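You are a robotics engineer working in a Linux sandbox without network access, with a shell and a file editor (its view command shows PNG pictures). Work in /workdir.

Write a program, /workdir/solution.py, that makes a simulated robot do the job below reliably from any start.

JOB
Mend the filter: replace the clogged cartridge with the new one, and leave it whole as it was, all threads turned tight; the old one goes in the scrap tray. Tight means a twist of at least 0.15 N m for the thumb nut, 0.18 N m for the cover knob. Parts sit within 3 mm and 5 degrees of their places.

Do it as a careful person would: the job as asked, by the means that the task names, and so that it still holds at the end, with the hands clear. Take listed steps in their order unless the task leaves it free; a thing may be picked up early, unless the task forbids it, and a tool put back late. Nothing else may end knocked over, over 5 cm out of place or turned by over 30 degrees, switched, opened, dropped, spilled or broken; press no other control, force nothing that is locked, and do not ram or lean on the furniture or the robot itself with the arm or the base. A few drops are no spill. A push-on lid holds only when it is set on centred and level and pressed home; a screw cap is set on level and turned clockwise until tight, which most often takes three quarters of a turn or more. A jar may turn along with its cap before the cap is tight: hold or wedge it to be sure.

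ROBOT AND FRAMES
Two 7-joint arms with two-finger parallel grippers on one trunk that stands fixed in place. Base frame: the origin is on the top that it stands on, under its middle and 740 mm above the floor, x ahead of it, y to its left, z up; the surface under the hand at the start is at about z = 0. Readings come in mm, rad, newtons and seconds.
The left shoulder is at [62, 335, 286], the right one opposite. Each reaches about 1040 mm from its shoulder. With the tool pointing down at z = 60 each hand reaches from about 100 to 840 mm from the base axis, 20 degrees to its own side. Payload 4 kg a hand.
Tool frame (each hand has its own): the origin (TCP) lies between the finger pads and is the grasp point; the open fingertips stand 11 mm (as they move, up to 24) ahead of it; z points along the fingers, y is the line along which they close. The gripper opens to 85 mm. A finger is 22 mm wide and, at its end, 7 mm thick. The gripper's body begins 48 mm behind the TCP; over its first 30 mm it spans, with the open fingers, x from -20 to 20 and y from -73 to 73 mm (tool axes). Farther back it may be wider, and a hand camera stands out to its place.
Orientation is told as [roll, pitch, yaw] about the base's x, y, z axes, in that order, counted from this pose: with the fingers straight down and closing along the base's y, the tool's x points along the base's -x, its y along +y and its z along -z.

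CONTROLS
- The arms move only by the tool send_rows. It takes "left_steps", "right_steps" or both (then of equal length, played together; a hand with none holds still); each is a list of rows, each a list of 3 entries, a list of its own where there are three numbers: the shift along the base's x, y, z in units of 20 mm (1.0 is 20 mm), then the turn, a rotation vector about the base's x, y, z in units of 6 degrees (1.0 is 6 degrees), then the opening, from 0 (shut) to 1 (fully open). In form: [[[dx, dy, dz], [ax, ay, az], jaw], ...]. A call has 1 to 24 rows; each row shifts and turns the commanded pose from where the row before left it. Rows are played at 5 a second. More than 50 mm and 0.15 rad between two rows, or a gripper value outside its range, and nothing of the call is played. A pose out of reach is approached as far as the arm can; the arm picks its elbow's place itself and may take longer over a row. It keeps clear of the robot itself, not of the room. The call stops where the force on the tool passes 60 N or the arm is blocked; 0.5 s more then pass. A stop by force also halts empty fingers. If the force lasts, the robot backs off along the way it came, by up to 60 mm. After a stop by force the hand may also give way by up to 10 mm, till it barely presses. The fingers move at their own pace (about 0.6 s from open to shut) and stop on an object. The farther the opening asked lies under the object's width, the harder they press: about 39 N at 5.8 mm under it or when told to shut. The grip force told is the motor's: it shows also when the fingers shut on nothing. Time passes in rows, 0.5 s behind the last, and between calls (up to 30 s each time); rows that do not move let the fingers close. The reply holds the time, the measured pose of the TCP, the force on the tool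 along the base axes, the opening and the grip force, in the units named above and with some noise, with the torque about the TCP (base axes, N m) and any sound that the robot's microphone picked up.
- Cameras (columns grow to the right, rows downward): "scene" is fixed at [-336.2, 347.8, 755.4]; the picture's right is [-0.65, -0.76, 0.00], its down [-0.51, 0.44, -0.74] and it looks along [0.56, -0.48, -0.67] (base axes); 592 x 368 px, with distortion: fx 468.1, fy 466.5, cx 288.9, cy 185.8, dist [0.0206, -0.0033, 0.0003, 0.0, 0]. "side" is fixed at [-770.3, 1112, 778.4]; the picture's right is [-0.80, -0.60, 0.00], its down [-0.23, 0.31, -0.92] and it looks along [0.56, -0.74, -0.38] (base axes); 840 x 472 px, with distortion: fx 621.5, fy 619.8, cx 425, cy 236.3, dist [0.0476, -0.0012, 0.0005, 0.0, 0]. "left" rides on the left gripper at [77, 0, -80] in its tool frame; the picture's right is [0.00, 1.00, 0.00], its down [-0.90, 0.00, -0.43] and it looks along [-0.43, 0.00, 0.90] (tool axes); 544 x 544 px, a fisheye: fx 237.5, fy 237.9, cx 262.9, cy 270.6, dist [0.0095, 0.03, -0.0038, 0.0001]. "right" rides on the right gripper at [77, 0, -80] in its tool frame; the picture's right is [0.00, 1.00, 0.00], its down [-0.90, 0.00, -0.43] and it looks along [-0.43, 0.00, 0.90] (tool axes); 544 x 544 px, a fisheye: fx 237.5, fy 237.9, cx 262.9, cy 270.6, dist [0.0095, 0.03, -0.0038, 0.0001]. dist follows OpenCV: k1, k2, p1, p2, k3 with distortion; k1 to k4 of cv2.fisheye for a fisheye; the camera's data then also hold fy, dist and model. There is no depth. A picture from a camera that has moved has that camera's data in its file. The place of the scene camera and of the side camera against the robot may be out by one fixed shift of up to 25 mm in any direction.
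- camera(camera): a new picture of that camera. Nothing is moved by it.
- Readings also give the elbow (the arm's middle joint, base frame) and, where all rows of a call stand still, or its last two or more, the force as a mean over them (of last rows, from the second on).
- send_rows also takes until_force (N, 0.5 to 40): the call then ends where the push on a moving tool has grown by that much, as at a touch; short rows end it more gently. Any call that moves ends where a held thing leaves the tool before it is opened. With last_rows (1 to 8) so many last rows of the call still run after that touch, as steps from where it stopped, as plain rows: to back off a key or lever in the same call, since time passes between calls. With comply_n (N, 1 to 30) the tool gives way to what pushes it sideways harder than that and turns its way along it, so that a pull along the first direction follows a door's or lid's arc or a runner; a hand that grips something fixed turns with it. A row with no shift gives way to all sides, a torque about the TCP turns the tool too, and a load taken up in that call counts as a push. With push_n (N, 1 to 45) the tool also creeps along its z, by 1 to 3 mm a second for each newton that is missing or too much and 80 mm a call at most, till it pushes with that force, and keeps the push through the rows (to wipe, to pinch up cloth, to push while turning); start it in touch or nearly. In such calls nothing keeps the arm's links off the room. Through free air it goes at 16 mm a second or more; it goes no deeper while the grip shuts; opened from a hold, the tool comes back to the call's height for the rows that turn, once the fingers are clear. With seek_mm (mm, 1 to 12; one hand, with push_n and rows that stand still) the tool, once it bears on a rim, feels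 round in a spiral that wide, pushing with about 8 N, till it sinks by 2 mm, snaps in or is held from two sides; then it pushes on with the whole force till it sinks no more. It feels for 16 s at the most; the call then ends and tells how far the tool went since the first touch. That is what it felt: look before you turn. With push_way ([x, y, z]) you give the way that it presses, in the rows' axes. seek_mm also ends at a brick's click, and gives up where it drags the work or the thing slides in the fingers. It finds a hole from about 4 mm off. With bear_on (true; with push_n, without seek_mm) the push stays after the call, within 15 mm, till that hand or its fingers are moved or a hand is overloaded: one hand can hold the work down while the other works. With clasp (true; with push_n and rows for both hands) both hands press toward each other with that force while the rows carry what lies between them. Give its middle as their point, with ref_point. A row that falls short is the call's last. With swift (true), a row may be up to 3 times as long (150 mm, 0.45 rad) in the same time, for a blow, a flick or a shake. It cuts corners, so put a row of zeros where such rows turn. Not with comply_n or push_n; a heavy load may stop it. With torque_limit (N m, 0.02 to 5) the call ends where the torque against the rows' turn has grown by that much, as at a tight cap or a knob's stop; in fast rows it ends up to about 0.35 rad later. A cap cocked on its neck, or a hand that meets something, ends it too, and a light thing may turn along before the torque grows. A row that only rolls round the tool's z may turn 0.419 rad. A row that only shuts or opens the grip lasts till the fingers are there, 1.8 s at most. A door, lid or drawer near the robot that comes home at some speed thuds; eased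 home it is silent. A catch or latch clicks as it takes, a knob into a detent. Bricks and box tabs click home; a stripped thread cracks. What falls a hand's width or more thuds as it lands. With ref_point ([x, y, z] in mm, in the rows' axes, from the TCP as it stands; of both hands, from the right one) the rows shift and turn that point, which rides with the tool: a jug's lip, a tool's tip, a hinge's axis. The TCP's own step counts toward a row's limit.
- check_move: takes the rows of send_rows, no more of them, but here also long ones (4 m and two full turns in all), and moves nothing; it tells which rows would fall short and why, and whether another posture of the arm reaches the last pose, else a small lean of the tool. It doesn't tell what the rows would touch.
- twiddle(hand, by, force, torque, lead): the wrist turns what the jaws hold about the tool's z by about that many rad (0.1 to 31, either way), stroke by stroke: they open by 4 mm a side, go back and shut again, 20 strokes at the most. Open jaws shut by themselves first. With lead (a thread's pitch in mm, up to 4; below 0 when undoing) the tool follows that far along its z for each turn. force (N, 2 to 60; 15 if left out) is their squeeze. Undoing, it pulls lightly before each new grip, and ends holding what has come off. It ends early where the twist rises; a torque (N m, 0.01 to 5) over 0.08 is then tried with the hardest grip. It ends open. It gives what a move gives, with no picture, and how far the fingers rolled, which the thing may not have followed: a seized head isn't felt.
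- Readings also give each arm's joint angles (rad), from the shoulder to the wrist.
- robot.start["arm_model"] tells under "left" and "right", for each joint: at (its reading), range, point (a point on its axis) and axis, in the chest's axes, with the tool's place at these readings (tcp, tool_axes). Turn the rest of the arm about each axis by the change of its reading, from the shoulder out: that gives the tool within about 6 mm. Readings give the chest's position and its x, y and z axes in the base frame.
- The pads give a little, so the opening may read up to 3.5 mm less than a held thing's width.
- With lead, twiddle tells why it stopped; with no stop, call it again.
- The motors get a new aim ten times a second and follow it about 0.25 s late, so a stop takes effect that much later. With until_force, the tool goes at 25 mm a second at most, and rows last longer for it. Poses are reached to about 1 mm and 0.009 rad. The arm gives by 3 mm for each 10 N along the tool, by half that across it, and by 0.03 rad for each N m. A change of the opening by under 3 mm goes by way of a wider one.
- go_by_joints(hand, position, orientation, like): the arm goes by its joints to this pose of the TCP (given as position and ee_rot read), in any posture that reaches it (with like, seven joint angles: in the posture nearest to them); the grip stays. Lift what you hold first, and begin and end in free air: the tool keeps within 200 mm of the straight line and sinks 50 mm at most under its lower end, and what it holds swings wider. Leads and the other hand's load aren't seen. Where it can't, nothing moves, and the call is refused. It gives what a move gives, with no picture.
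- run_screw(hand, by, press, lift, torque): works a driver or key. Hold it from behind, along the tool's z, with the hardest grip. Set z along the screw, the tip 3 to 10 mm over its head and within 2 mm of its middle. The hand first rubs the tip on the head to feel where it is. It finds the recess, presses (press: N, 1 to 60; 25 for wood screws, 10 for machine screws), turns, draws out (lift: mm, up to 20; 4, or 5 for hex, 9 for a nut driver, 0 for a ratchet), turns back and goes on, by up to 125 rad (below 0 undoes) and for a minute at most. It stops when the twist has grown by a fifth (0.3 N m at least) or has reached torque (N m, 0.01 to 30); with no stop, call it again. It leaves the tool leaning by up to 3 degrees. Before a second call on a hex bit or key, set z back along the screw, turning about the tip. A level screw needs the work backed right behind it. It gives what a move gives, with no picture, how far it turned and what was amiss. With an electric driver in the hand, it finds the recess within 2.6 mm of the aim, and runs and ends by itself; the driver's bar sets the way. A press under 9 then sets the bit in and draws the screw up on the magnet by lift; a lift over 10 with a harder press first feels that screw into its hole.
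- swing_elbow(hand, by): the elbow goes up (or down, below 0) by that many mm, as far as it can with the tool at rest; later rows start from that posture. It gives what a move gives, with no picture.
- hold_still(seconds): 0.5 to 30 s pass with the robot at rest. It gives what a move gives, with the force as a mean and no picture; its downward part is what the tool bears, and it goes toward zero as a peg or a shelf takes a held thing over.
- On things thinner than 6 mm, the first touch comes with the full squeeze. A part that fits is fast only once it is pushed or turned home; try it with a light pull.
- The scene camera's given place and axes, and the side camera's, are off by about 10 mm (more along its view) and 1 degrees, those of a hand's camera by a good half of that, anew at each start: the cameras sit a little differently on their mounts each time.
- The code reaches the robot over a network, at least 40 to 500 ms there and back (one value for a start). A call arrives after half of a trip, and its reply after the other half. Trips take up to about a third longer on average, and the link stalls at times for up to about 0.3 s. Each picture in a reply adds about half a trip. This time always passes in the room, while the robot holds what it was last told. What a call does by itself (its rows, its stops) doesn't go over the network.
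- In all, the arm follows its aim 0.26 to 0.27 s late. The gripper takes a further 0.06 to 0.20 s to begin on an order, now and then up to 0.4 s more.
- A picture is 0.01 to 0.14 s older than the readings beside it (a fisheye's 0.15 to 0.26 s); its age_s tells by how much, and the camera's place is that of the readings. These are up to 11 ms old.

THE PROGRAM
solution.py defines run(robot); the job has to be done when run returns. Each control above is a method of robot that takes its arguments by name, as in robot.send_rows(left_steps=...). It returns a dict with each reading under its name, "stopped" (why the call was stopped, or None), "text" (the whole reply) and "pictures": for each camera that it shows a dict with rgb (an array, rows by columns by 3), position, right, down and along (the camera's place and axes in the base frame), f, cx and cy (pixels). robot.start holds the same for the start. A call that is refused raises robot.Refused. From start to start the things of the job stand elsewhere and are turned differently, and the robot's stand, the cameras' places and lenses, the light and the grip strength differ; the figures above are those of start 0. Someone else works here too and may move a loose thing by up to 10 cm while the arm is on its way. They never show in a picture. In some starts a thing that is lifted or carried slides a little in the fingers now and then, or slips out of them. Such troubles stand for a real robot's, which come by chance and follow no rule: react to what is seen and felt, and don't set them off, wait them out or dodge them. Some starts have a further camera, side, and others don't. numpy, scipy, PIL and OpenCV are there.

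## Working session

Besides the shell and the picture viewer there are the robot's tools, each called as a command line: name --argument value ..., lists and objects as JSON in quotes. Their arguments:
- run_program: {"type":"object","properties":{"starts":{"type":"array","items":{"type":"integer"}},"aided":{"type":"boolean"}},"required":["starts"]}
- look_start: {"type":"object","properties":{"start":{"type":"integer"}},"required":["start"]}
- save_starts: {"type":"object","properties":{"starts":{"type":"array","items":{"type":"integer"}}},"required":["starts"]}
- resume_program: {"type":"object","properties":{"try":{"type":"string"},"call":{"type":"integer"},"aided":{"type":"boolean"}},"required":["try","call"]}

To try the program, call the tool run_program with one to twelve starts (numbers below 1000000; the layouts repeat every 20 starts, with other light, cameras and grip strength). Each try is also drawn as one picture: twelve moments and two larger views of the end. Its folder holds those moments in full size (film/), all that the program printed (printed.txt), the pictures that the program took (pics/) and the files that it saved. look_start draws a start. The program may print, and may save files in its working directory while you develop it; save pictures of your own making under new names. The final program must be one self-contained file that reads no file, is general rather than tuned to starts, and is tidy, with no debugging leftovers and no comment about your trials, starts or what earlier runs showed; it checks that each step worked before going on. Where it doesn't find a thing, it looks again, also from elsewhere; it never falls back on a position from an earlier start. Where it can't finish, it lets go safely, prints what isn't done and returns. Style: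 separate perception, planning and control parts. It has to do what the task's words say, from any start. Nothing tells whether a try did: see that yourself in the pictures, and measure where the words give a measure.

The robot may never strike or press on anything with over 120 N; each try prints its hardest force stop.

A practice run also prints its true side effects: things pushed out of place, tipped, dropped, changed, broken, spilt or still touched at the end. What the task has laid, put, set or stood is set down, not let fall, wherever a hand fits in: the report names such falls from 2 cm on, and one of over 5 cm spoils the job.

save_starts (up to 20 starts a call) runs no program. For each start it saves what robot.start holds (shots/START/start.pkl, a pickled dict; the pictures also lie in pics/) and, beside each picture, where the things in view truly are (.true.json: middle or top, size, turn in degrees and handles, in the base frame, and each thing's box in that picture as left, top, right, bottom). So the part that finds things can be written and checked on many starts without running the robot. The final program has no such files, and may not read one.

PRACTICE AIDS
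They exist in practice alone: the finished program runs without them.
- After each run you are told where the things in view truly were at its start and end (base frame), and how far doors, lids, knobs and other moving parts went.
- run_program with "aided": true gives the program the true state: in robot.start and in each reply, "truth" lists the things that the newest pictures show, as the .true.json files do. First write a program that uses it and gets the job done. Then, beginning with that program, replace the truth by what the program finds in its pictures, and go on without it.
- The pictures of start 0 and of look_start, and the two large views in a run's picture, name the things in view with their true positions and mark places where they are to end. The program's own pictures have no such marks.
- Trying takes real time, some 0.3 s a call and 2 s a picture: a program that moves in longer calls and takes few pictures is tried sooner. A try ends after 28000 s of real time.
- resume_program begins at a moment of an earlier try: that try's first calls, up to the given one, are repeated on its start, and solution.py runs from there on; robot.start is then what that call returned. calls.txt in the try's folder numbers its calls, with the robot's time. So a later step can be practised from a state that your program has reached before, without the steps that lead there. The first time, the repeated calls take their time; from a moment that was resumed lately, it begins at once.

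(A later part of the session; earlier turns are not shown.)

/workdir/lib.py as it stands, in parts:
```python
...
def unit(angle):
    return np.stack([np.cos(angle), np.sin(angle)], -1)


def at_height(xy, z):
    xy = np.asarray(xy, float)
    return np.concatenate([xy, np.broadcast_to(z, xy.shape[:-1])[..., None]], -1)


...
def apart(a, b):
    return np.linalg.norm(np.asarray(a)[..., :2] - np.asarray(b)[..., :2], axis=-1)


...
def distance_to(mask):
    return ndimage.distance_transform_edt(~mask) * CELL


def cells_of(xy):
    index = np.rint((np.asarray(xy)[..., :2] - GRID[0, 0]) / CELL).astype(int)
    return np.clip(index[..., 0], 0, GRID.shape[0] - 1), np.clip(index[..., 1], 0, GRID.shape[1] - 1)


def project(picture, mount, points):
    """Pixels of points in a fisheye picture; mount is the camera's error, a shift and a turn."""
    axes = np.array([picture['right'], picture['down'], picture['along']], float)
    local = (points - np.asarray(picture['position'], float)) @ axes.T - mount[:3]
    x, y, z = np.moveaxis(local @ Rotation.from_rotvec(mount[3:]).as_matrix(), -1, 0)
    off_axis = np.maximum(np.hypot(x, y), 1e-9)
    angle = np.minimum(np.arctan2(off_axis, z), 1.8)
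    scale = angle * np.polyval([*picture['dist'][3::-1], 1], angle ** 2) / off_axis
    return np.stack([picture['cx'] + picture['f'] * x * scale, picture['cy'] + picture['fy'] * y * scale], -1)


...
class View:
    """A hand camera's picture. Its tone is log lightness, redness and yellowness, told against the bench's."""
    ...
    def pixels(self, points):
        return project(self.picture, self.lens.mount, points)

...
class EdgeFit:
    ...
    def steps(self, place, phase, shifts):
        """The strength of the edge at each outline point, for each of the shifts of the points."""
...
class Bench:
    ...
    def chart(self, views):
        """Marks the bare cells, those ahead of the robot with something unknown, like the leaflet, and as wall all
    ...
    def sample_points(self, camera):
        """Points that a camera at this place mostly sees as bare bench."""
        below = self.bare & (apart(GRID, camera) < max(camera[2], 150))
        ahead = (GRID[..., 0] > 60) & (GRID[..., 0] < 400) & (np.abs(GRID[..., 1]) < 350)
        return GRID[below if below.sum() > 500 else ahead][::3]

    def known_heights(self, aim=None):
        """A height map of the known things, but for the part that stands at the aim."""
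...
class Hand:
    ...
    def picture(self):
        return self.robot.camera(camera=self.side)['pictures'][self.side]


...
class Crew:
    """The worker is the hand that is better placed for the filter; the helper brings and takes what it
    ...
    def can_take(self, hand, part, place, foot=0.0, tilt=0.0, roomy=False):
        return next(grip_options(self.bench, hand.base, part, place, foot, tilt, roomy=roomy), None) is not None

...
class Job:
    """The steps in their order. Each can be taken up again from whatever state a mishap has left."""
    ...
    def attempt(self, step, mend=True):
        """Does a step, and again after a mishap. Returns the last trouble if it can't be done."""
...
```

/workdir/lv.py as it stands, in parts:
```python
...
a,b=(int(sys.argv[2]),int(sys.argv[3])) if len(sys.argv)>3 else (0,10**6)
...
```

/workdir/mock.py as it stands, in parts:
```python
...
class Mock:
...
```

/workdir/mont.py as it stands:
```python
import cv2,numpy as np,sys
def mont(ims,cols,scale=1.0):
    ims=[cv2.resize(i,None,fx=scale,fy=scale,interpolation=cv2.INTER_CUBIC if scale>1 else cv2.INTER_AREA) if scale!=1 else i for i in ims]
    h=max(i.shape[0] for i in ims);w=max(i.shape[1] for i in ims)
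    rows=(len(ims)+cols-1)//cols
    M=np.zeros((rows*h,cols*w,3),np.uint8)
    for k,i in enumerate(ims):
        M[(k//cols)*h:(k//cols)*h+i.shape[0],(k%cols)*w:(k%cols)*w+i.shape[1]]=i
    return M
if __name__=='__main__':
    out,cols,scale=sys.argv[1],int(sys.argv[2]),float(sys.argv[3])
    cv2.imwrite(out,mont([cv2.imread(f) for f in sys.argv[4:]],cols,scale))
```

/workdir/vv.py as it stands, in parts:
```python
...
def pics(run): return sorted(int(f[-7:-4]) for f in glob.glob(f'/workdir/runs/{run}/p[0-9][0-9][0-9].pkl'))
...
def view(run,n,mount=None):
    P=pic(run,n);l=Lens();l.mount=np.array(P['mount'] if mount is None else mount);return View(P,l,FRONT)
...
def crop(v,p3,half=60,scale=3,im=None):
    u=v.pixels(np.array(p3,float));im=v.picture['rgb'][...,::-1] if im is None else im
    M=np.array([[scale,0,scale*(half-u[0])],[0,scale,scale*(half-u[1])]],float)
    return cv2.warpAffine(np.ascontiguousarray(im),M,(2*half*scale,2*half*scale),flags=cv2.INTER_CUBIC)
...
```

```bash
cd /workdir; grep -l "leant\|hardest" runs/026*/log.txt; python3 lv.py 026_start66 255 302 aq | cut -c1-170; echo; grep -E "^  26[78] " runs/026_start66/log.txt | cut -c100-500
```

```text
255 t551 L set_jaws<release 1 p 510.7,370.7,40.1 y2.234 F -0.2,-0.2,0.0 Tz -0.01 w 49.4 q -0.3,0.7,-0.3,1.8,0.3,0.7,0.7,328,418,597
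256 t553 L move<lower 4 p 508.8,371.4,109.5 y2.234 F -0.3,0.1,0.8 Tz 0.03 w 49.4 q -0.3,0.6,-0.4,1.8,0.3,0.8,0.7,283,417,630
257 PIC left W77,215,16 C135,100,31 N187,256,6/y-117 K188,169,11/y-14 O510,371,20 T509,373,4/y-158
# put_in_tray -> True
# fetch NEW right
# pick right NEW 0.0
259 t560 L move<go 24 p 161.9,588.9,481.8 y-1.941 F -0.1,-0.0,0.9 Tz 0.0 w 49.4 q -1.0,-0.1,0.2,1.4,0.0,1.8,-0.0,42,311,708
260 t561 L reposture<rest  p 162.0,591.0,479.6 y-1.941 F 0.2,0.4,0.6 Tz 0.01 w 49.4 q -1.0,-0.1,0.2,1.4,0.0,1.8,-0.0,42,315,708
261 check NO right hand would fall short: row 12, 13 (row 12: the arm would meet the other arm; short by 4.0 mm and 0.0 rad; no clear posture reaches the last pose from h
262 check NO right hand would fall short: row 13 (row 13: the arm would meet the other arm; short by 16.0 mm and 0.0 rad; no clear posture reaches the last pose from here
263 check NO right hand would fall short: row 13 (row 13: the arm would meet the other arm; short by 19.0 mm and 0.0 rad; no clear posture reaches the last pose from here
264 check NO right hand would fall short: row 13 (row 13: the arm would meet the other arm; short by 19.0 mm and 0.0 rad; no clear posture reaches the last pose from here
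265 check NO right hand would fall short: row 13 (row 13: the arm would meet the other arm; short by 20.0 mm and 0.0 rad; no clear posture reaches the last pose from here
267 t569 R move<go 22 p 91.7,210.4,318.4 y-2.426 F 0.8,0.6,-0.4 Tz 0.0 w 58.0 q 1.3,0.6,-0.5,1.0,0.3,1.6,-1.0,136,-101,630
268 t570 R move<go 6 p 93.2,211.8,166.6 y-2.426 F 0.0,0.3,0.1 Tz 0.02 w 58.0 q 1.3,0.7,-0.4,1.3,0.3,1.1,-1.0,146,-70,604
# !!! TROUBLE the right hand did not get where it was sent (out of reach)
# recover the right hand did not get where it was sent (out of reach)
269 t572 R set_jaws<release 1 p 93.4,211.6,166.3 y-2.426 F -0.3,-0.1,0.0 Tz -0.02 w 73.8 q 1.3,0.7,-0.4,1.4,0.3,1.1,-1.0,148,-70,602
270 t574 R feel<back_off 5 uf=10 p 94.6,210.7,176.0 y-2.426 F -0.4,-0.3,-0.1 Tz 0.02 w 73.8 q 1.3,0.7,-0.4,1.3,0.3,1.2,-1.0,149,-74,609
# fetch NEW right
# pick right NEW 0.0
271 check NO right hand would fall short: row 2, 3 (row 2: the arm would meet the other arm; short by 6.0 mm and 0.0 rad; no clear posture reaches the last pose from here
273 t576 R move<go 6 p 91.1,207.1,144.9 y-2.435 F 0.4,0.4,0.0 Tz 0.0 w 58.1 q 1.3,0.7,-0.4,1.4,0.3,1.1,-1.0,150,-63,603
# !!! TROUBLE the right hand did not get where it was sent (out of reach)
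# recover the right hand did not get where it was sent (out of reach)
274 t578 R set_jaws<release 1 p 91.3,206.9,145.0 y-2.435 F -0.4,0.2,0.1 Tz 0.04 w 74.0 q 1.3,0.7,-0.4,1.4,0.3,1.1,-1.0,150,-66,605
275 t581 R feel<back_off 11 uf=10 p 92.5,206.8,184.0 y-2.435 F -0.4,-0.1,0.7 Tz -0.05 w 74.0 q 1.3,0.7,-0.4,1.3,0.3,1.2,-1.0,145,-79,613
# fetch NEW right
# pick right NEW 0.0
276 check NO right hand would fall short: row 2, 3 (row 2: the arm would meet the other arm; short by 4.0 mm and 0.0 rad; no clear posture reaches the last pose from here
278 t584 R move<go 6 p 92.5,208.4,152.8 y-2.426 F 0.0,0.2,0.4 Tz -0.01 w 58.2 q 1.3,0.7,-0.4,1.4,0.3,1.1,-1.0,150,-67,603
279 PIC right W77,215,16 C135,100,31 N187,256,6/y-117 K188,169,11/y-14 O510,371,20 T509,373,4/y-158
fit NEW foot 0.0 at 77.1,216.5 d -14.9,4.5 e 0.77 c 1.00  err 0.1,1.5 tf 0
281 t589 R move<go 15 p 77.1,212.3,108.5 y2.583 F -0.5,0.7,0.3 Tz -0.01 w 58.2 q 1.5,0.7,-0.1,1.4,0.1,1.0,-2.1,88,-46,595
282 PIC right W77,215,16 C135,100,31 N187,256,6/y-117 K188,169,11/y-14 O510,371,20 T509,373,4/y-158
fit NEW foot 0.0 at 77.2,215.8 d 0.0,-0.7 ph 60 e 0.77 c 1.00  err 0.2,0.8 tf 0
283 t591 R move<close_on 1 p 78.9,211.4,80.6 y2.583 F 0.3,0.3,0.1 Tz -0.02 w 58.2 q 1.5,0.8,-0.1,1.5,0.1,0.9,-2.1,90,-37,586
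284 t595 R feel<close_on 13 uf=4.0 p 78.3,212.5,36.5 y2.583 F 0.0,-0.5,0.0 Tz 0.01 w 58.2 q 1.5,0.9,-0.1,1.5,0.1,0.8,-2.1,93,-18,562
285 t596 R true_up<close_on 2 p 77.0,214.2,37.0 y2.583 F -0.4,0.1,0.3 Tz -0.05 w 58.2 q 1.5,0.9,-0.1,1.5,0.1,0.8,-2.2,88,-12,562
286 t597 R set_jaws<grip 1 p 77.1,214.2,37.1 y2.583 F -0.1,-0.1,0.1 Tz 0.01 w 34.0 q 1.5,0.9,-0.1,1.5,0.1,0.8,-2.2,88,-12,562
287 t598 R move<pick 1 p 78.6,213.6,56.7 y2.581 F 0.8,-0.5,-0.5 Tz 0.01 w 34.0 q 1.5,0.8,-0.1,1.5,0.1,0.9,-2.1,86,-26,572
# pick -> True
# fetch -> True
# set_on NEW
289 t603 R move<go 16 p 296.9,240.0,163.5 y-1.969 F 0.7,0.2,0.0 Tz 0.0 w 34.0 q 1.0,0.9,-0.5,1.0,0.4,1.3,-0.2,254,-63,546
# slide_on NEW 42
290 t604 R true_up<slide_on 2 p 296.8,241.2,161.6 y-1.960 F -0.6,-0.5,0.0 Tz -0.01 w 34.0 q 1.0,0.9,-0.5,1.0,0.4,1.3,-0.2,256,-59,547
291 t610 R feel<bears_over 24 uf=4 p 296.5,240.9,114.7 y-1.962 F 2.4,1.0,0.0 Tz 0.01 w 34.0 q 1.0,1.0,-0.5,1.1,0.4,1.2,-0.3,260,-54,532
292 t615 R feel<bears_over 24 uf=4 p 296.6,240.8,79.3 y-1.960 F 0.0,0.4,0.6 Tz -0.03 w 34.0 q 1.0,1.0,-0.5,1.1,0.5,1.1,-0.3,267,-47,516 STOP21 force on
293 t617 R set_jaws<release 1 p 296.6,240.8,79.2 y-1.960 F 0.0,0.0,0.1 Tz 0.0 w 49.7 q 1.0,1.0,-0.5,1.1,0.5,1.1,-0.3,267,-47,516
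# feel_foot NEW
294 t618 R move<feel_foot 1 p 295.6,239.4,122.6 y-1.960 F 0.0,-0.4,0.5 Tz 0.03 w 49.7 q 1.0,0.9,-0.5,1.1,0.4,1.2,-0.3,264,-59,537
295 t619 R set_jaws<feel_foot 1 p 295.4,239.5,122.4 y-1.960 F -0.0,-0.1,0.0 Tz -0.04 w 19.6 q 1.0,0.9,-0.5,1.1,0.4,1.2,-0.3,262,-57,535
296 t624 R feel<feel_foot 16 uf=4.0 p 296.4,241.0,98.0 y-1.960 F -0.9,-0.4,0.3 Tz -0.01 w 19.6 q 1.0,1.0,-0.5,1.1,0.5,1.2,-0.3,264,-52,523 STOP16 force on
297 t625 R move<feel_foot 1 p 296.5,239.9,122.5 y-1.960 F 0.1,0.3,0.8 Tz -0.03 w 19.6 q 1.0,0.9,-0.5,1.1,0.4,1.2,-0.2,262,-57,535
# feel_foot -> 42.0
# SABOTAGE NUT 1.5707963267948966
299 t626 R move<go 1 p 298.6,238.5,154.8 y-1.960 F 0.1,0.6,0.0 Tz -0.01 w 19.6 q 1.0,0.9,-0.5,1.0,0.4,1.3,-0.2,259,-63,546
300 t628 R move<go 6 p 185.7,253.8,131.5 y-1.780 F -0.5,0.1,0.4 Tz 0.0 w 19.6 q 1.1,0.9,-0.5,1.2,0.4,1.2,-0.3,209,-42,555
301 PIC right W296,240,58 C135,100,31 N187,256,6/y-117 K188,169,11/y-14 O510,371,20 T509,373,4/y-158
fit NUT foot 0.0 at 187.6,257.6 d 1.3,1.4 e 0.81 c 1.00  err 0.6,1.6 tf 0
# stand_up Posture(centre=array([187.57, 257.55,   6.  ]), way=np.float64(4.498579560363324), lean=1.5707963267948966, match=1)
# !!! TROUBLE the NUT lies where no hand gets at it
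302 t641 R set_jaws<release 1 p 185.9,253.8,131.4 y-1.780 F 0.1,0.1,-0.0 Tz -0.02 w 45.8 q 1.1,0.9,-0.5,1.1,0.4,1.2,-0.3,213,-42,550

0.6,-0.5,1.0,0.3,1.6,-1.0,136,-101,630  
.7,-0.4,1.3,0.3,1.1,-1.0,146,-70,604  
```

```bash
cd /workdir && python3 lv.py 026_start76 300 436 | grep -v "check NO" | cut -c1-170; python3 lv.py 026_start69 520 600 | grep -v "check NO"| cut -c1-150
```

```text
306 t573 R feel<turn_over 20 uf=4.0 p 399.3,-359.6,23.0 y-1.601 F 0.5,-1.3,0.5 Tz -0.02 w 30.6 STOP12 force on
# carry_into_the_open -> True
# stand_up -> True
# SABOTAGED
# !!! TROUBLE the NUT was lost
# recover the NUT was lost
# find NUT [ 400. -348.] False
# do [ 400. -348.] False
# examine [ 404. -348.]
# examine -> Posture(centre=array([ 400.5, -347.5,    6. ]), way=np.float64(0.0), lean=0, match=0.9150795790894558)
# do -> True
# find -> True
# fetch NUT left
# pick left NUT 0.0
# pick -> False
# pick right NUT 0.0
fit NUT foot 0.0 at 400.6,-347.1 d 0.1,0.4 ph 60 e 0.82 c 1.00  err -0.4,0.9 tf 0
fit NUT foot 0.0 at 400.5,-347.1 d -0.1,0.0 ph 60 e 0.82 c 1.00  err -0.5,0.9 tf 0
# pick -> True
# put_down right left 0.0
336 t618 R move<go 16 p 363.0,-224.1,58.4 y-2.606 F -0.7,-1.8,-0.5 Tz -0.01 w 0.0 STOP7 held thing
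# !!! TROUBLE the NUT was lost
# recover the NUT was lost
# find NUT [ 363.  -224.1] False
# do [ 363.  -224.1] False
# examine [ 388. -328.]
# examine -> Posture(centre=array([ 386., -337.,    6.]), way=np.float64(0.0), lean=0, match=0.9218219885207843)
# do -> True
# find -> True
# fetch NUT left
# pick left NUT 0.0
# pick -> False
# pick right NUT 0.0
fit NUT foot 0.0 at 386.3,-337.3 d 0.3,-0.3 e 0.81 c 1.00  err 0.3,0.7 tf 0
fit NUT foot 0.0 at 386.5,-337.3 d 0.2,0.0 ph 60 e 0.82 c 1.00  err 0.5,0.7 tf 0
# pick -> True
# put_down right left 0.0
367 t665 R feel<lower 12 uf=4.0 p 257.3,-68.3,24.9 y-1.712 F -0.2,0.1,0.2 Tz 0.03 w 31.5 STOP7 force on
fit NUT foot 0.0 at 257.0,-67.7 d 1.0,0.3 e 0.82 c 1.00
# pick left NUT 0.0
fit NUT foot 0.0 at 257.3,-68.6 d 0.3,-0.9 ph 60 e 0.81 c 1.00
fit NUT foot 0.0 at 256.6,-69.3 d -0.7,-0.7 ph 60 e 0.83 c 1.00
# pick -> True
# fetch -> True
# screw_on NUT
# slide_on NUT 83.45
389 t705 L feel<bears_over 24 uf=4 p 254.0,-197.4,108.2 y-2.262 F -0.1,-1.6,1.1 Tz -0.01 w 32.1 STOP24 force on
# slide_on NUT 83.45
# !!! TROUBLE the NUT does not come to bear on the filter
# recover the NUT does not come to bear on the filter
# put_down left
403 t750 L feel<lower 12 uf=4.0 p 256.4,-67.2,24.7 y1.033 F -0.9,0.3,0.8 Tz -0.04 w 32.1 STOP7 force on
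fit NUT foot 0.0 at 255.2,-68.4 d -0.8,-0.4 ph 60 e 0.83 c 1.00  err -0.8,-0.4 tf 0
# find NUT [255.18 -68.42] False
# do [255.18 -68.42] False
# examine [260. -72.]
# examine -> Posture(centre=array([256. , -67.5,   6. ]), way=np.float64(0.0), lean=0, match=0.9067041571804976)
# do -> True
# find -> True
# fetch NUT left
# pick left NUT 0.0
fit NUT foot 0.0 at 256.3,-67.7 d 0.3,-0.2 ph 60 e 0.81 c 1.00  err 0.3,0.3 tf 0
fit NUT foot 0.0 at 255.4,-68.2 d -0.8,-0.5 ph 60 e 0.83 c 1.00  err -0.6,-0.2 tf 0
fit NUT foot 0.0 at 271.6,-80.2 d 15.4,-12.4 e 0.08 c 0.00 UNSURE err -52.4,50.8 tf 0
fit NUT foot 0.0 at 323.0,-129.8 d 3.0,6.2 e 0.82 c 1.00  err -1.0,1.2 tf 0
fit NUT foot 0.0 at 323.0,-129.8 d -0.0,-0.0 e 0.82 c 1.00  err -1.0,1.2 tf 0
# pick -> False
# pick right NUT 0.0
# pick -> False
# pick left NUT -0.35
# pick -> False
# pick right NUT -0.35
# pick -> False
# pick left NUT -0.7
# pick -> False
# pick right NUT -0.7
# pick -> False
# pick left NUT 0.35
# pick -> False
# pick right NUT 0.35
# pick -> False
# fetch -> False
# !!! TROUBLE the NUT is out of reach
# recover the NUT is out of reach
# fetch NUT left
# pick left NUT 0.0
# pick -> False
# pick right NUT 0.0
# pick -> False
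# pick left NUT -0.35
# pick -> False
# pick right NUT -0.35
# pick -> False
# pick left NUT -0.7
# pick -> False
# pick right NUT -0.7
# pick -> False
# pick left NUT 0.35
# pick -> False
# pick right NUT 0.35
# pick -> False
# fetch -> False
# !!! TROUBLE the NUT is out of reach
# recover the NUT is out of reach
fit cover foot 0.0 at 192.1,-38.0 d 1.1,0.0 ph 60 e 0.60 c 1.00  err 1.1,0.0 tf 0
fit cover foot 0.0 at 190.9,-37.8 d -1.1,0.1 e 0.56 c 1.00  err -0.1,0.2 tf 0
# pick -> True
# fetch -> True
# set_on cover
# slide_on cover 36
535 t1066 R feel<bears_over 24 uf=4 p 140.2,130.3,107.8 y-1.740 F 0.4,0.1,0.0 Tz -0.01 w 51.2 STOP18 force on
536 t1068 R feel<bears_over 15 uf=6 p 140.1,130.2,107.8 y-1.742 F -0.5,-0.4,0.4 Tz 0.02 w 51.2 STOP4 force on
538 t1086 R feel<bears_over 15 uf=6 p 140.7,130.3,107.0 y-1.754 F -0.5,0.6,0.6 Tz -0.01 w 51.2 STOP4 force on
542 t1102 R feel<bears_over 24 uf=4 p 139.5,130.2,107.0 y-1.745 F 0.3,0.0,-0.2 Tz 0.02 w 51.2 STOP17 force on
543 t1103 R feel<bears_over 15 uf=6 p 139.5,130.2,107.0 y-1.745 F -0.3,0.2,0.4 Tz -0.01 w 51.2 STOP4 force on
545 t1122 R feel<bears_over 15 uf=6 p 140.8,130.5,106.1 y-1.731 F 0.2,0.5,0.7 Tz -0.02 w 51.2 STOP3 force on
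# !!! TROUBLE the cover does not go over the stud
# recover the cover does not go over the stud
# put_down right
551 t1133 R feel<lower 24 uf=4.0 p 160.4,-9.0,70.3 y-1.873 F 0.0,-0.5,0.4 Tz 0.0 w 51.2 STOP5 force on
fit cover foot 0.0 at 160.0,-10.0 d 0.0,-2.0 ph 60 e 0.62 c 1.00  err 0.0,0.0 tf 0
# find cover [160.02  -9.96] False
# do [160.02  -9.96] False
# examine [164. -16.]
# examine -> Posture(centre=array([160. , -10. ,  30.5]), way=np.float64(0.0), lean=0, match=0.7619128567463681)
# do -> True
# find -> True
# fetch cover right
# pick right cover 0.0
fit cover foot 0.0 at 160.3,-10.2 d 0.3,-0.2 ph 60 e 0.65 c 1.00  err 0.3,-0.2 tf 0
fit cover foot 0.0 at 160.0,-10.2 d -0.3,-0.0 ph 60 e 0.62 c 1.00  err -0.0,-0.2 tf 0
# pick -> True
# fetch -> True
# set_on cover
# slide_on cover 36
580 t1179 R feel<bears_over 24 uf=4 p 139.9,129.5,105.9 y-1.749 F -0.3,0.1,0.6 Tz -0.02 w 51.1 STOP18 force on
581 t1181 R feel<bears_over 14 uf=6 p 139.9,129.6,105.9 y-1.749 F 0.1,0.0,0.4 Tz -0.02 w 51.1 STOP3 force on
583 t1199 R feel<bears_over 14 uf=6 p 139.5,131.1,103.9 y-1.730 F 0.5,-0.4,0.4 Tz -0.01 w 51.1 STOP4 force on
587 t1215 R feel<bears_over 24 uf=4 p 139.8,130.7,107.7 y-1.736 F -0.1,0.3,0.3 Tz 0.0 w 51.1 STOP18 force on
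588 t1216 R feel<bears_over 15 uf=6 p 139.8,130.6,107.7 y-1.742 F -0.4,-0.2,-0.2 Tz 0.01 w 51.1 STOP3 force on
590 t1235 R feel<bears_over 15 uf=6 p 140.6,130.2,106.7 y-1.737 F -2.8,0.0,0.6 Tz -0.01 w 51.1 STOP3 force on
# !!! TROUBLE the cover does not go over the stud
# recover the cover does not go over the stud
# put_down right
596 t1246 R feel<lower 24 uf=4.0 p 158.8,-7.5,70.5 y-1.868 F -0.4,0.5,0.4 Tz -0.01 w 51.1 STOP5 force on
fit cover foot 0.0 at 158.2,-8.9 d -1.8,-0.9 e 0.62 c 1.00  err -0.8,0.1 tf 0
# find cover [158.22  -8.95] False
# do [158.22  -8.95] False
```

```bash
cd /workdir && python3 lv.py 026_start76 385 397 a | cut -c1-130; python3 lv.py 026_start69 526 536 a | cut -c1-130;  python3 - <<'E'
from vv import *
run='026_start76';ns=pics(run);print(ns)
ims=[]
for n in (ns[-1],ns[-2],ns[-4]):
    v=view(run,n);im=v.picture['rgb'][...,::-1].copy()
    for r,z,c in ((47,36,(0,255,0)),(72,0,(0,255,255))):
        for u in v.pixels(at_height(np.array([255,-198])+r*unit(np.arange(60)*np.pi/30),z)):im[int(np.clip(u[1],0,543)),int(np.clip(u[0],0,543))]=c
    ims.append(crop(v,[280,-170,20],130,2,im))
cv2.imwrite('v/a.png',np.hstack(ims))
E
```

```text
386 t693 L move<go 6 p 257.0,-68.5,216.1 y1.035 F 0.0,0.1,-0.9 Tz -0.03 w 32.1
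387 t699 L move<go 24 p 255.2,-196.9,150.3 y-2.260 F 0.7,0.5,0.9 Tz -0.01 w 32.1
388 t700 L move<go 1 p 255.1,-197.1,150.5 y-2.262 F 0.2,0.3,-0.4 Tz -0.01 w 32.1
# plan_strokes -> (np.float64(-3.3119958125677864), np.float64(0.8767943922186041))
# slide_on NUT 83.45
389 t705 L feel<bears_over 24 uf=4 p 254.0,-197.4,108.2 y-2.262 F -0.1,-1.6,1.1 Tz -0.01 w 32.1 STOP24 force on
390 t712 L roll<screw_on 12 push_n=4 p 255.0,-197.5,98.7 y-0.169 F 1.0,-2.8,3.6 Tz -0.01 w 32.1
391 t714 L feel<is_held_back 6 uf=6 p 254.9,-197.5,101.8 y-0.171 F 0.7,-3.0,-0.8 Tz 0.04 w 32.1
392 t718 L feel<screw_on 13 uf=10 p 253.3,-196.7,148.8 y-0.171 F -0.1,-0.1,-0.9 Tz 0.01 w 32.1
393 t723 L move<screw_on 24 p 253.2,-196.0,148.1 y-3.103 F -0.1,-1.0,-0.2 Tz 0.01 w 32.1
394 t725 L move<screw_on 8 p 253.6,-196.5,148.1 y-2.264 F 0.2,0.0,-0.4 Tz 0.02 w 32.1
# slide_on NUT 83.45
395 t726 L true_up<slide_on 2 p 254.3,-197.3,150.3 y-2.264 F 0.2,0.1,-0.7 Tz -0.01 w 32.1
396 t732 L feel<bears_over 24 uf=4 p 254.0,-197.8,105.2 y-2.265 F 0.1,-3.4,1.4 Tz 0.0 w 32.1
397 t733 L feel<bears_over 4 uf=4 p 253.9,-197.6,99.0 y-2.265 F 1.3,-2.6,4.0 Tz 0.01 w 32.1
# !!! TROUBLE the NUT does not come to bear on the filter
# recover the NUT does not come to bear on the filter
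526 PIC right W140,129,58/t180 C191,-38,31 N140,130,80/y142 K232,40,11/y-54 O211,369,20 T210,371,4/y-94
fit cover foot 0.0 at 190.9,-37.8 d -1.1,0.1 e 0.56 c 1.00  err -0.1,0.2 tf 0
527 t1047 R move<close_on 1 p 190.8,-37.9,100.0 y-1.993 F -0.3,0.2,0.1 Tz 0.03 w 75.2
528 t1051 R feel<close_on 13 uf=4.0 p 190.9,-38.4,54.6 y-1.991 F 0.5,0.1,0.2 Tz 0.0 w 75.2
529 t1052 R true_up<close_on 2 p 191.3,-37.3,55.9 y-1.991 F -0.1,0.5,0.5 Tz 0.03 w 75.2
530 t1053 R set_jaws<grip 1 p 191.2,-37.4,55.8 y-2.000 F 0.1,0.0,0.0 Tz 0.02 w 51.4
531 t1054 R move<pick 1 p 191.1,-38.3,75.8 y-2.000 F 1.0,-0.6,-0.8 Tz -0.01 w 51.2
# pick -> True
# fetch -> True
# set_on cover
533 t1057 R move<go 10 p 139.2,129.4,180.7 y-1.751 F -0.3,0.4,-0.3 Tz 0.01 w 51.2
# slide_on cover 36
534 t1062 R feel<bears_over 24 uf=4 p 140.1,129.8,135.4 y-1.742 F 0.3,0.1,0.1 Tz 0.01 w 51.2
535 t1066 R feel<bears_over 24 uf=4 p 140.2,130.3,107.8 y-1.740 F 0.4,0.1,0.0 Tz -0.01 w 51.2 STOP18 force on
536 t1068 R feel<bears_over 15 uf=6 p 140.1,130.2,107.8 y-1.742 F -0.5,-0.4,0.4 Tz 0.02 w 51.2 STOP4 force on
[6, 8, 14, 17, 21, 26, 31, 35, 38, 44, 47, 51, 56, 61, 65, 68, 72, 144, 147, 157, 161, 233, 236, 241, 248, 253, 256, 259, 278, 314, 317, 320, 323, 326, 329, 343, 346, 349, 352, 355, 358, 370, 377, 380, 406, 409, 413, 417, 420, 423, 426, 434]
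```

View /workdir/v/a.png

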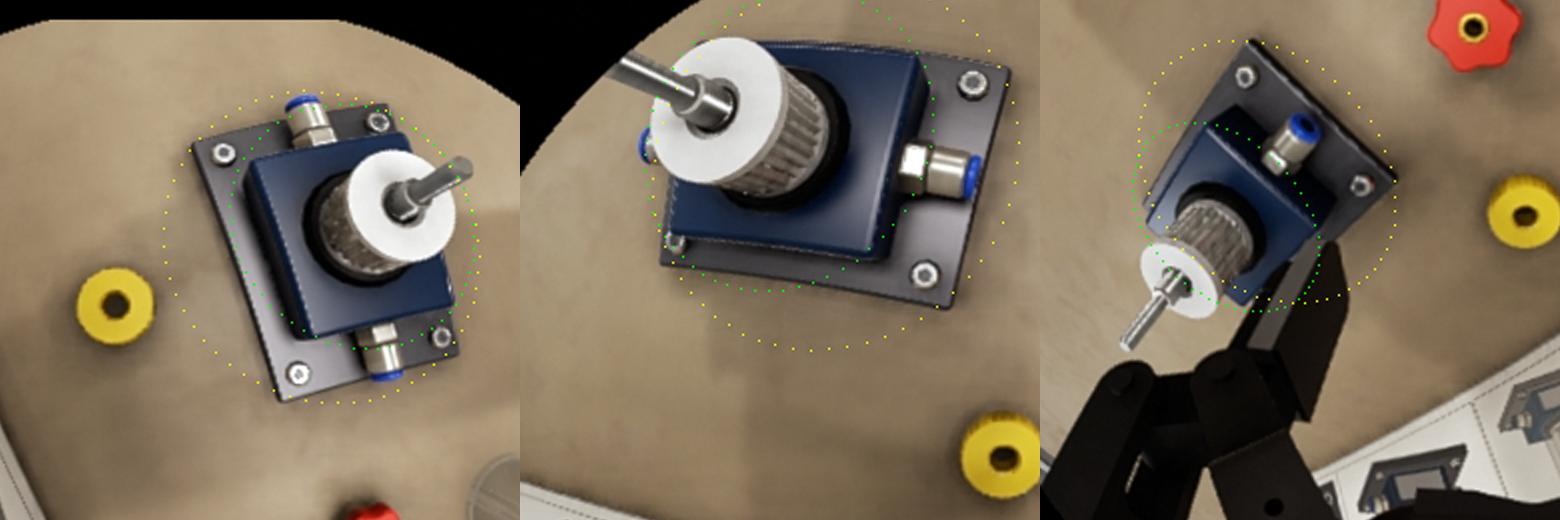

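```bash
cd /workdir
cat > t21.py <<'E'
"""how often is a displaced part ungrippable? stage 1 caches benches, stage 2 samples"""
import sys,os,pickle,numpy as np,cv2,mock,lib as S
from multiprocessing import Pool
from mont import mont
def run(robot):
    job=S.Job(robot);crew=job.crew
    for name,step in job.steps[:4]: assert not job.attempt(step)
    pickle.dump(({p.name:x for p,x in crew.bench.loose.items()},crew.hands.index(crew.worker)),open('v/loose%d.pkl'%robot.n,'wb'))
def bench(n):
    if not os.path.exists('v/loose%d.pkl'%n):
        S.run=run;mock.Mock.n=n;mock.one(n)
    M=mock.Mock(n);c=S.Crew(M);b=c.bench
    V=[S.View(M.V[h.side],h.lens,b.sample_points(M.V[h.side]['position'])) for h in c.hands]
    b.stud,b.tray,b.loose[S.NEW]=M.stud,M.tray,M.parts[S.NEW][:2];b.chart(V)
    L,w=pickle.load(open('v/loose%d.pkl'%n,'rb'));c.worker,c.helper=c.hands[w],c.hands[1-w]
    b.loose={p:L[p.name] for p in (S.KNOB,S.COVER,S.NUT,S.NEW)};b.stack={S.OLD:42}
    return M,c,b
def one(n):
    M,c,b=bench(n);rng=np.random.default_rng(n);bad=[];tot=0;direct=0
    room=S.distance_to(~b.bare&(S.apart(S.GRID,b.loose[S.NEW])>40))
    im=np.zeros(b.bare.shape+(3,),np.uint8);im[b.strange]=(90,90,160);im[b.bare]=(200,200,200);im[b.known_heights()>0]=(0,160,0)
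    for part,home in list(b.loose.items()):
        k=0
        for _ in range(200):
            p=home+rng.uniform(50,100)*S.unit(rng.uniform(0,7))
            if room[S.cells_of(p)]<part.radius+GAPM or any(S.apart(p,x)<part.radius+o.radius+GAPM for o,x in b.loose.items() if o is not part):continue
            b.loose[part]=p;tot+=1;k+=1
            ok=c.can_take(c.worker,part,p);direct+=ok
            ok=ok or any(c.can_take(h,part,p,tilt=t) for t in S.TILTS for h in c.hands)
            i,j=S.cells_of(p);im[i-1:i+1,j-1:j+1]=(255,0,0) if ok else (0,0,255)
            if not ok:bad.append(part.name[-4:])
            if k>=12:break
        b.loose[part]=home
    im=np.ascontiguousarray(im[170:10:-1,::-1][:,60:320]);im=cv2.resize(im,None,fx=1.5,fy=1.5,interpolation=0);cv2.putText(im,str(n),(4,16),0,.6,(0,255,255),2)
    return n,tot,direct,bad,im
GAPM=float(os.environ.get('G',12))
if __name__=='__main__':
    with Pool(2,maxtasksperchild=1) as P:R=P.map(one,range(20,40),1)
    print(' '.join('%d:%d/%d'%(r[0],len(r[3]),r[1]) for r in R));T=sum(r[1] for r in R);print('bad',sum(len(r[3]) for r in R)/T,'direct',sum(r[2] for r in R)/T)
    import collections;print(collections.Counter(sum((r[3] for r in R),[])))
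    cv2.imwrite('v/a.png',mont([r[4] for r in R],4))
E
time OMP_NUM_THREADS=1 timeout 570 python3 t21.py
```

```text
20:3/48 21:1/48 22:2/48 23:3/48 24:0/48 25:0/48 26:3/48 27:1/48 28:2/48 29:0/48 30:2/48 31:6/48 32:4/48 33:1/48 34:0/48 35:2/48 36:3/48 37:3/48 38:2/48 39:1/48
bad 0.040625 direct 0.7833333333333333
Counter({'idge': 18, 'knob': 17, ' nut': 4})
real	2m25.186s
user	4m28.483s
sys	0m4.806s
```

View /workdir/v/a.png

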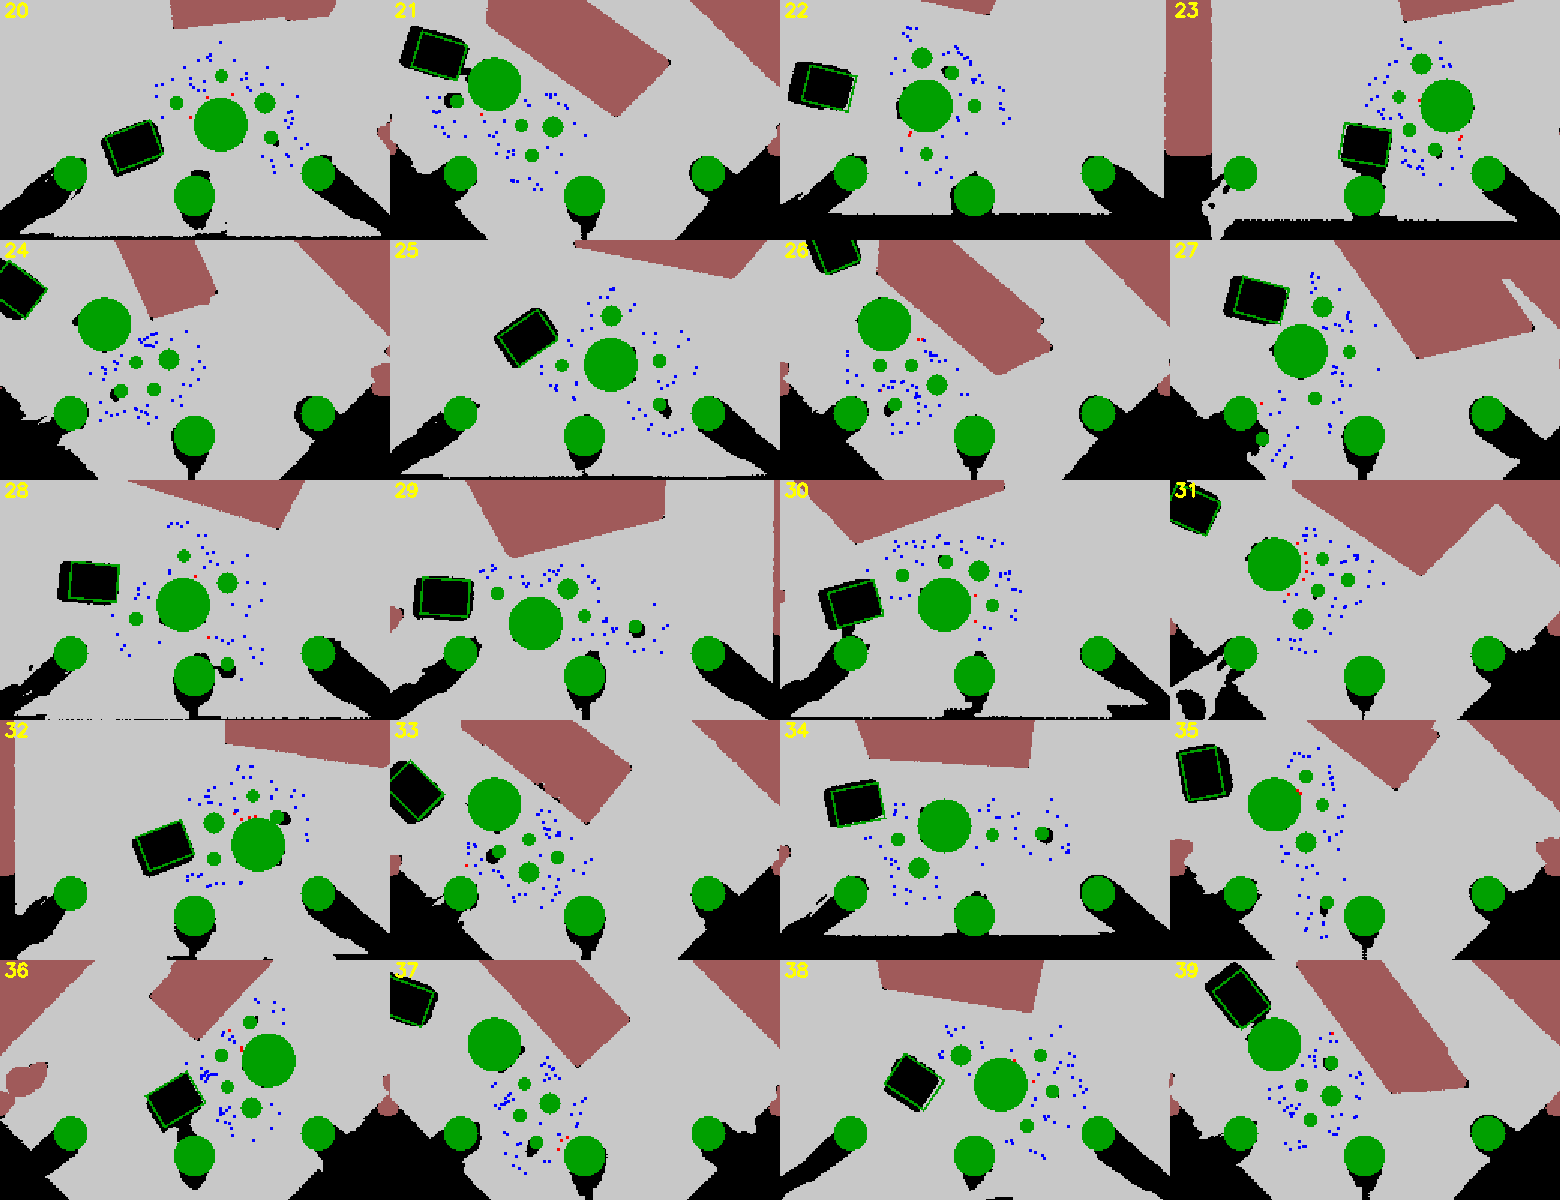

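```bash
cd /workdir && python3 - <<'E'
from vv import *
run='026_start76';ns=pics(run)
ims=[]
for n in (ns[-2],ns[-4],ns[-5]):
    v=view(run,n);c=np.array([255,-198.]);
    best=None
    im=v.picture['rgb'][...,::-1].copy()
    d=unit(np.radians(45));e=unit(np.radians(135))
    if np.linalg.norm(v.pixels(at_height(c+58*e,20))-272)<np.linalg.norm(v.pixels(at_height(c-58*e,20))-272):s=1
    else:s=-1
    p=at_height(c+s*50*e,18);half=50;sc=5
    im=crop(v,p,half,sc,im);u0=v.pixels(p)
    def dot(q,col):
        u=(v.pixels(np.array(q))-u0+half)*sc;cv2.circle(im,tuple(int(x) for x in u),2,col,-1)
    for a in np.arange(16)*np.pi/8: dot(at_height(c+s*58*e+6*np.cos(a)*d,20+6*np.sin(a)),(0,255,0))
    for t in np.linspace(-42,42,15): dot(at_height(c+s*60*e+t*d,5),(0,255,255));dot(at_height(c+s*32*e+t*32/42*d,36),(0,0,255))
    ims.append(im)
cv2.imwrite('v/a.png',np.hstack(ims))
E
```

```text
(no output)
```

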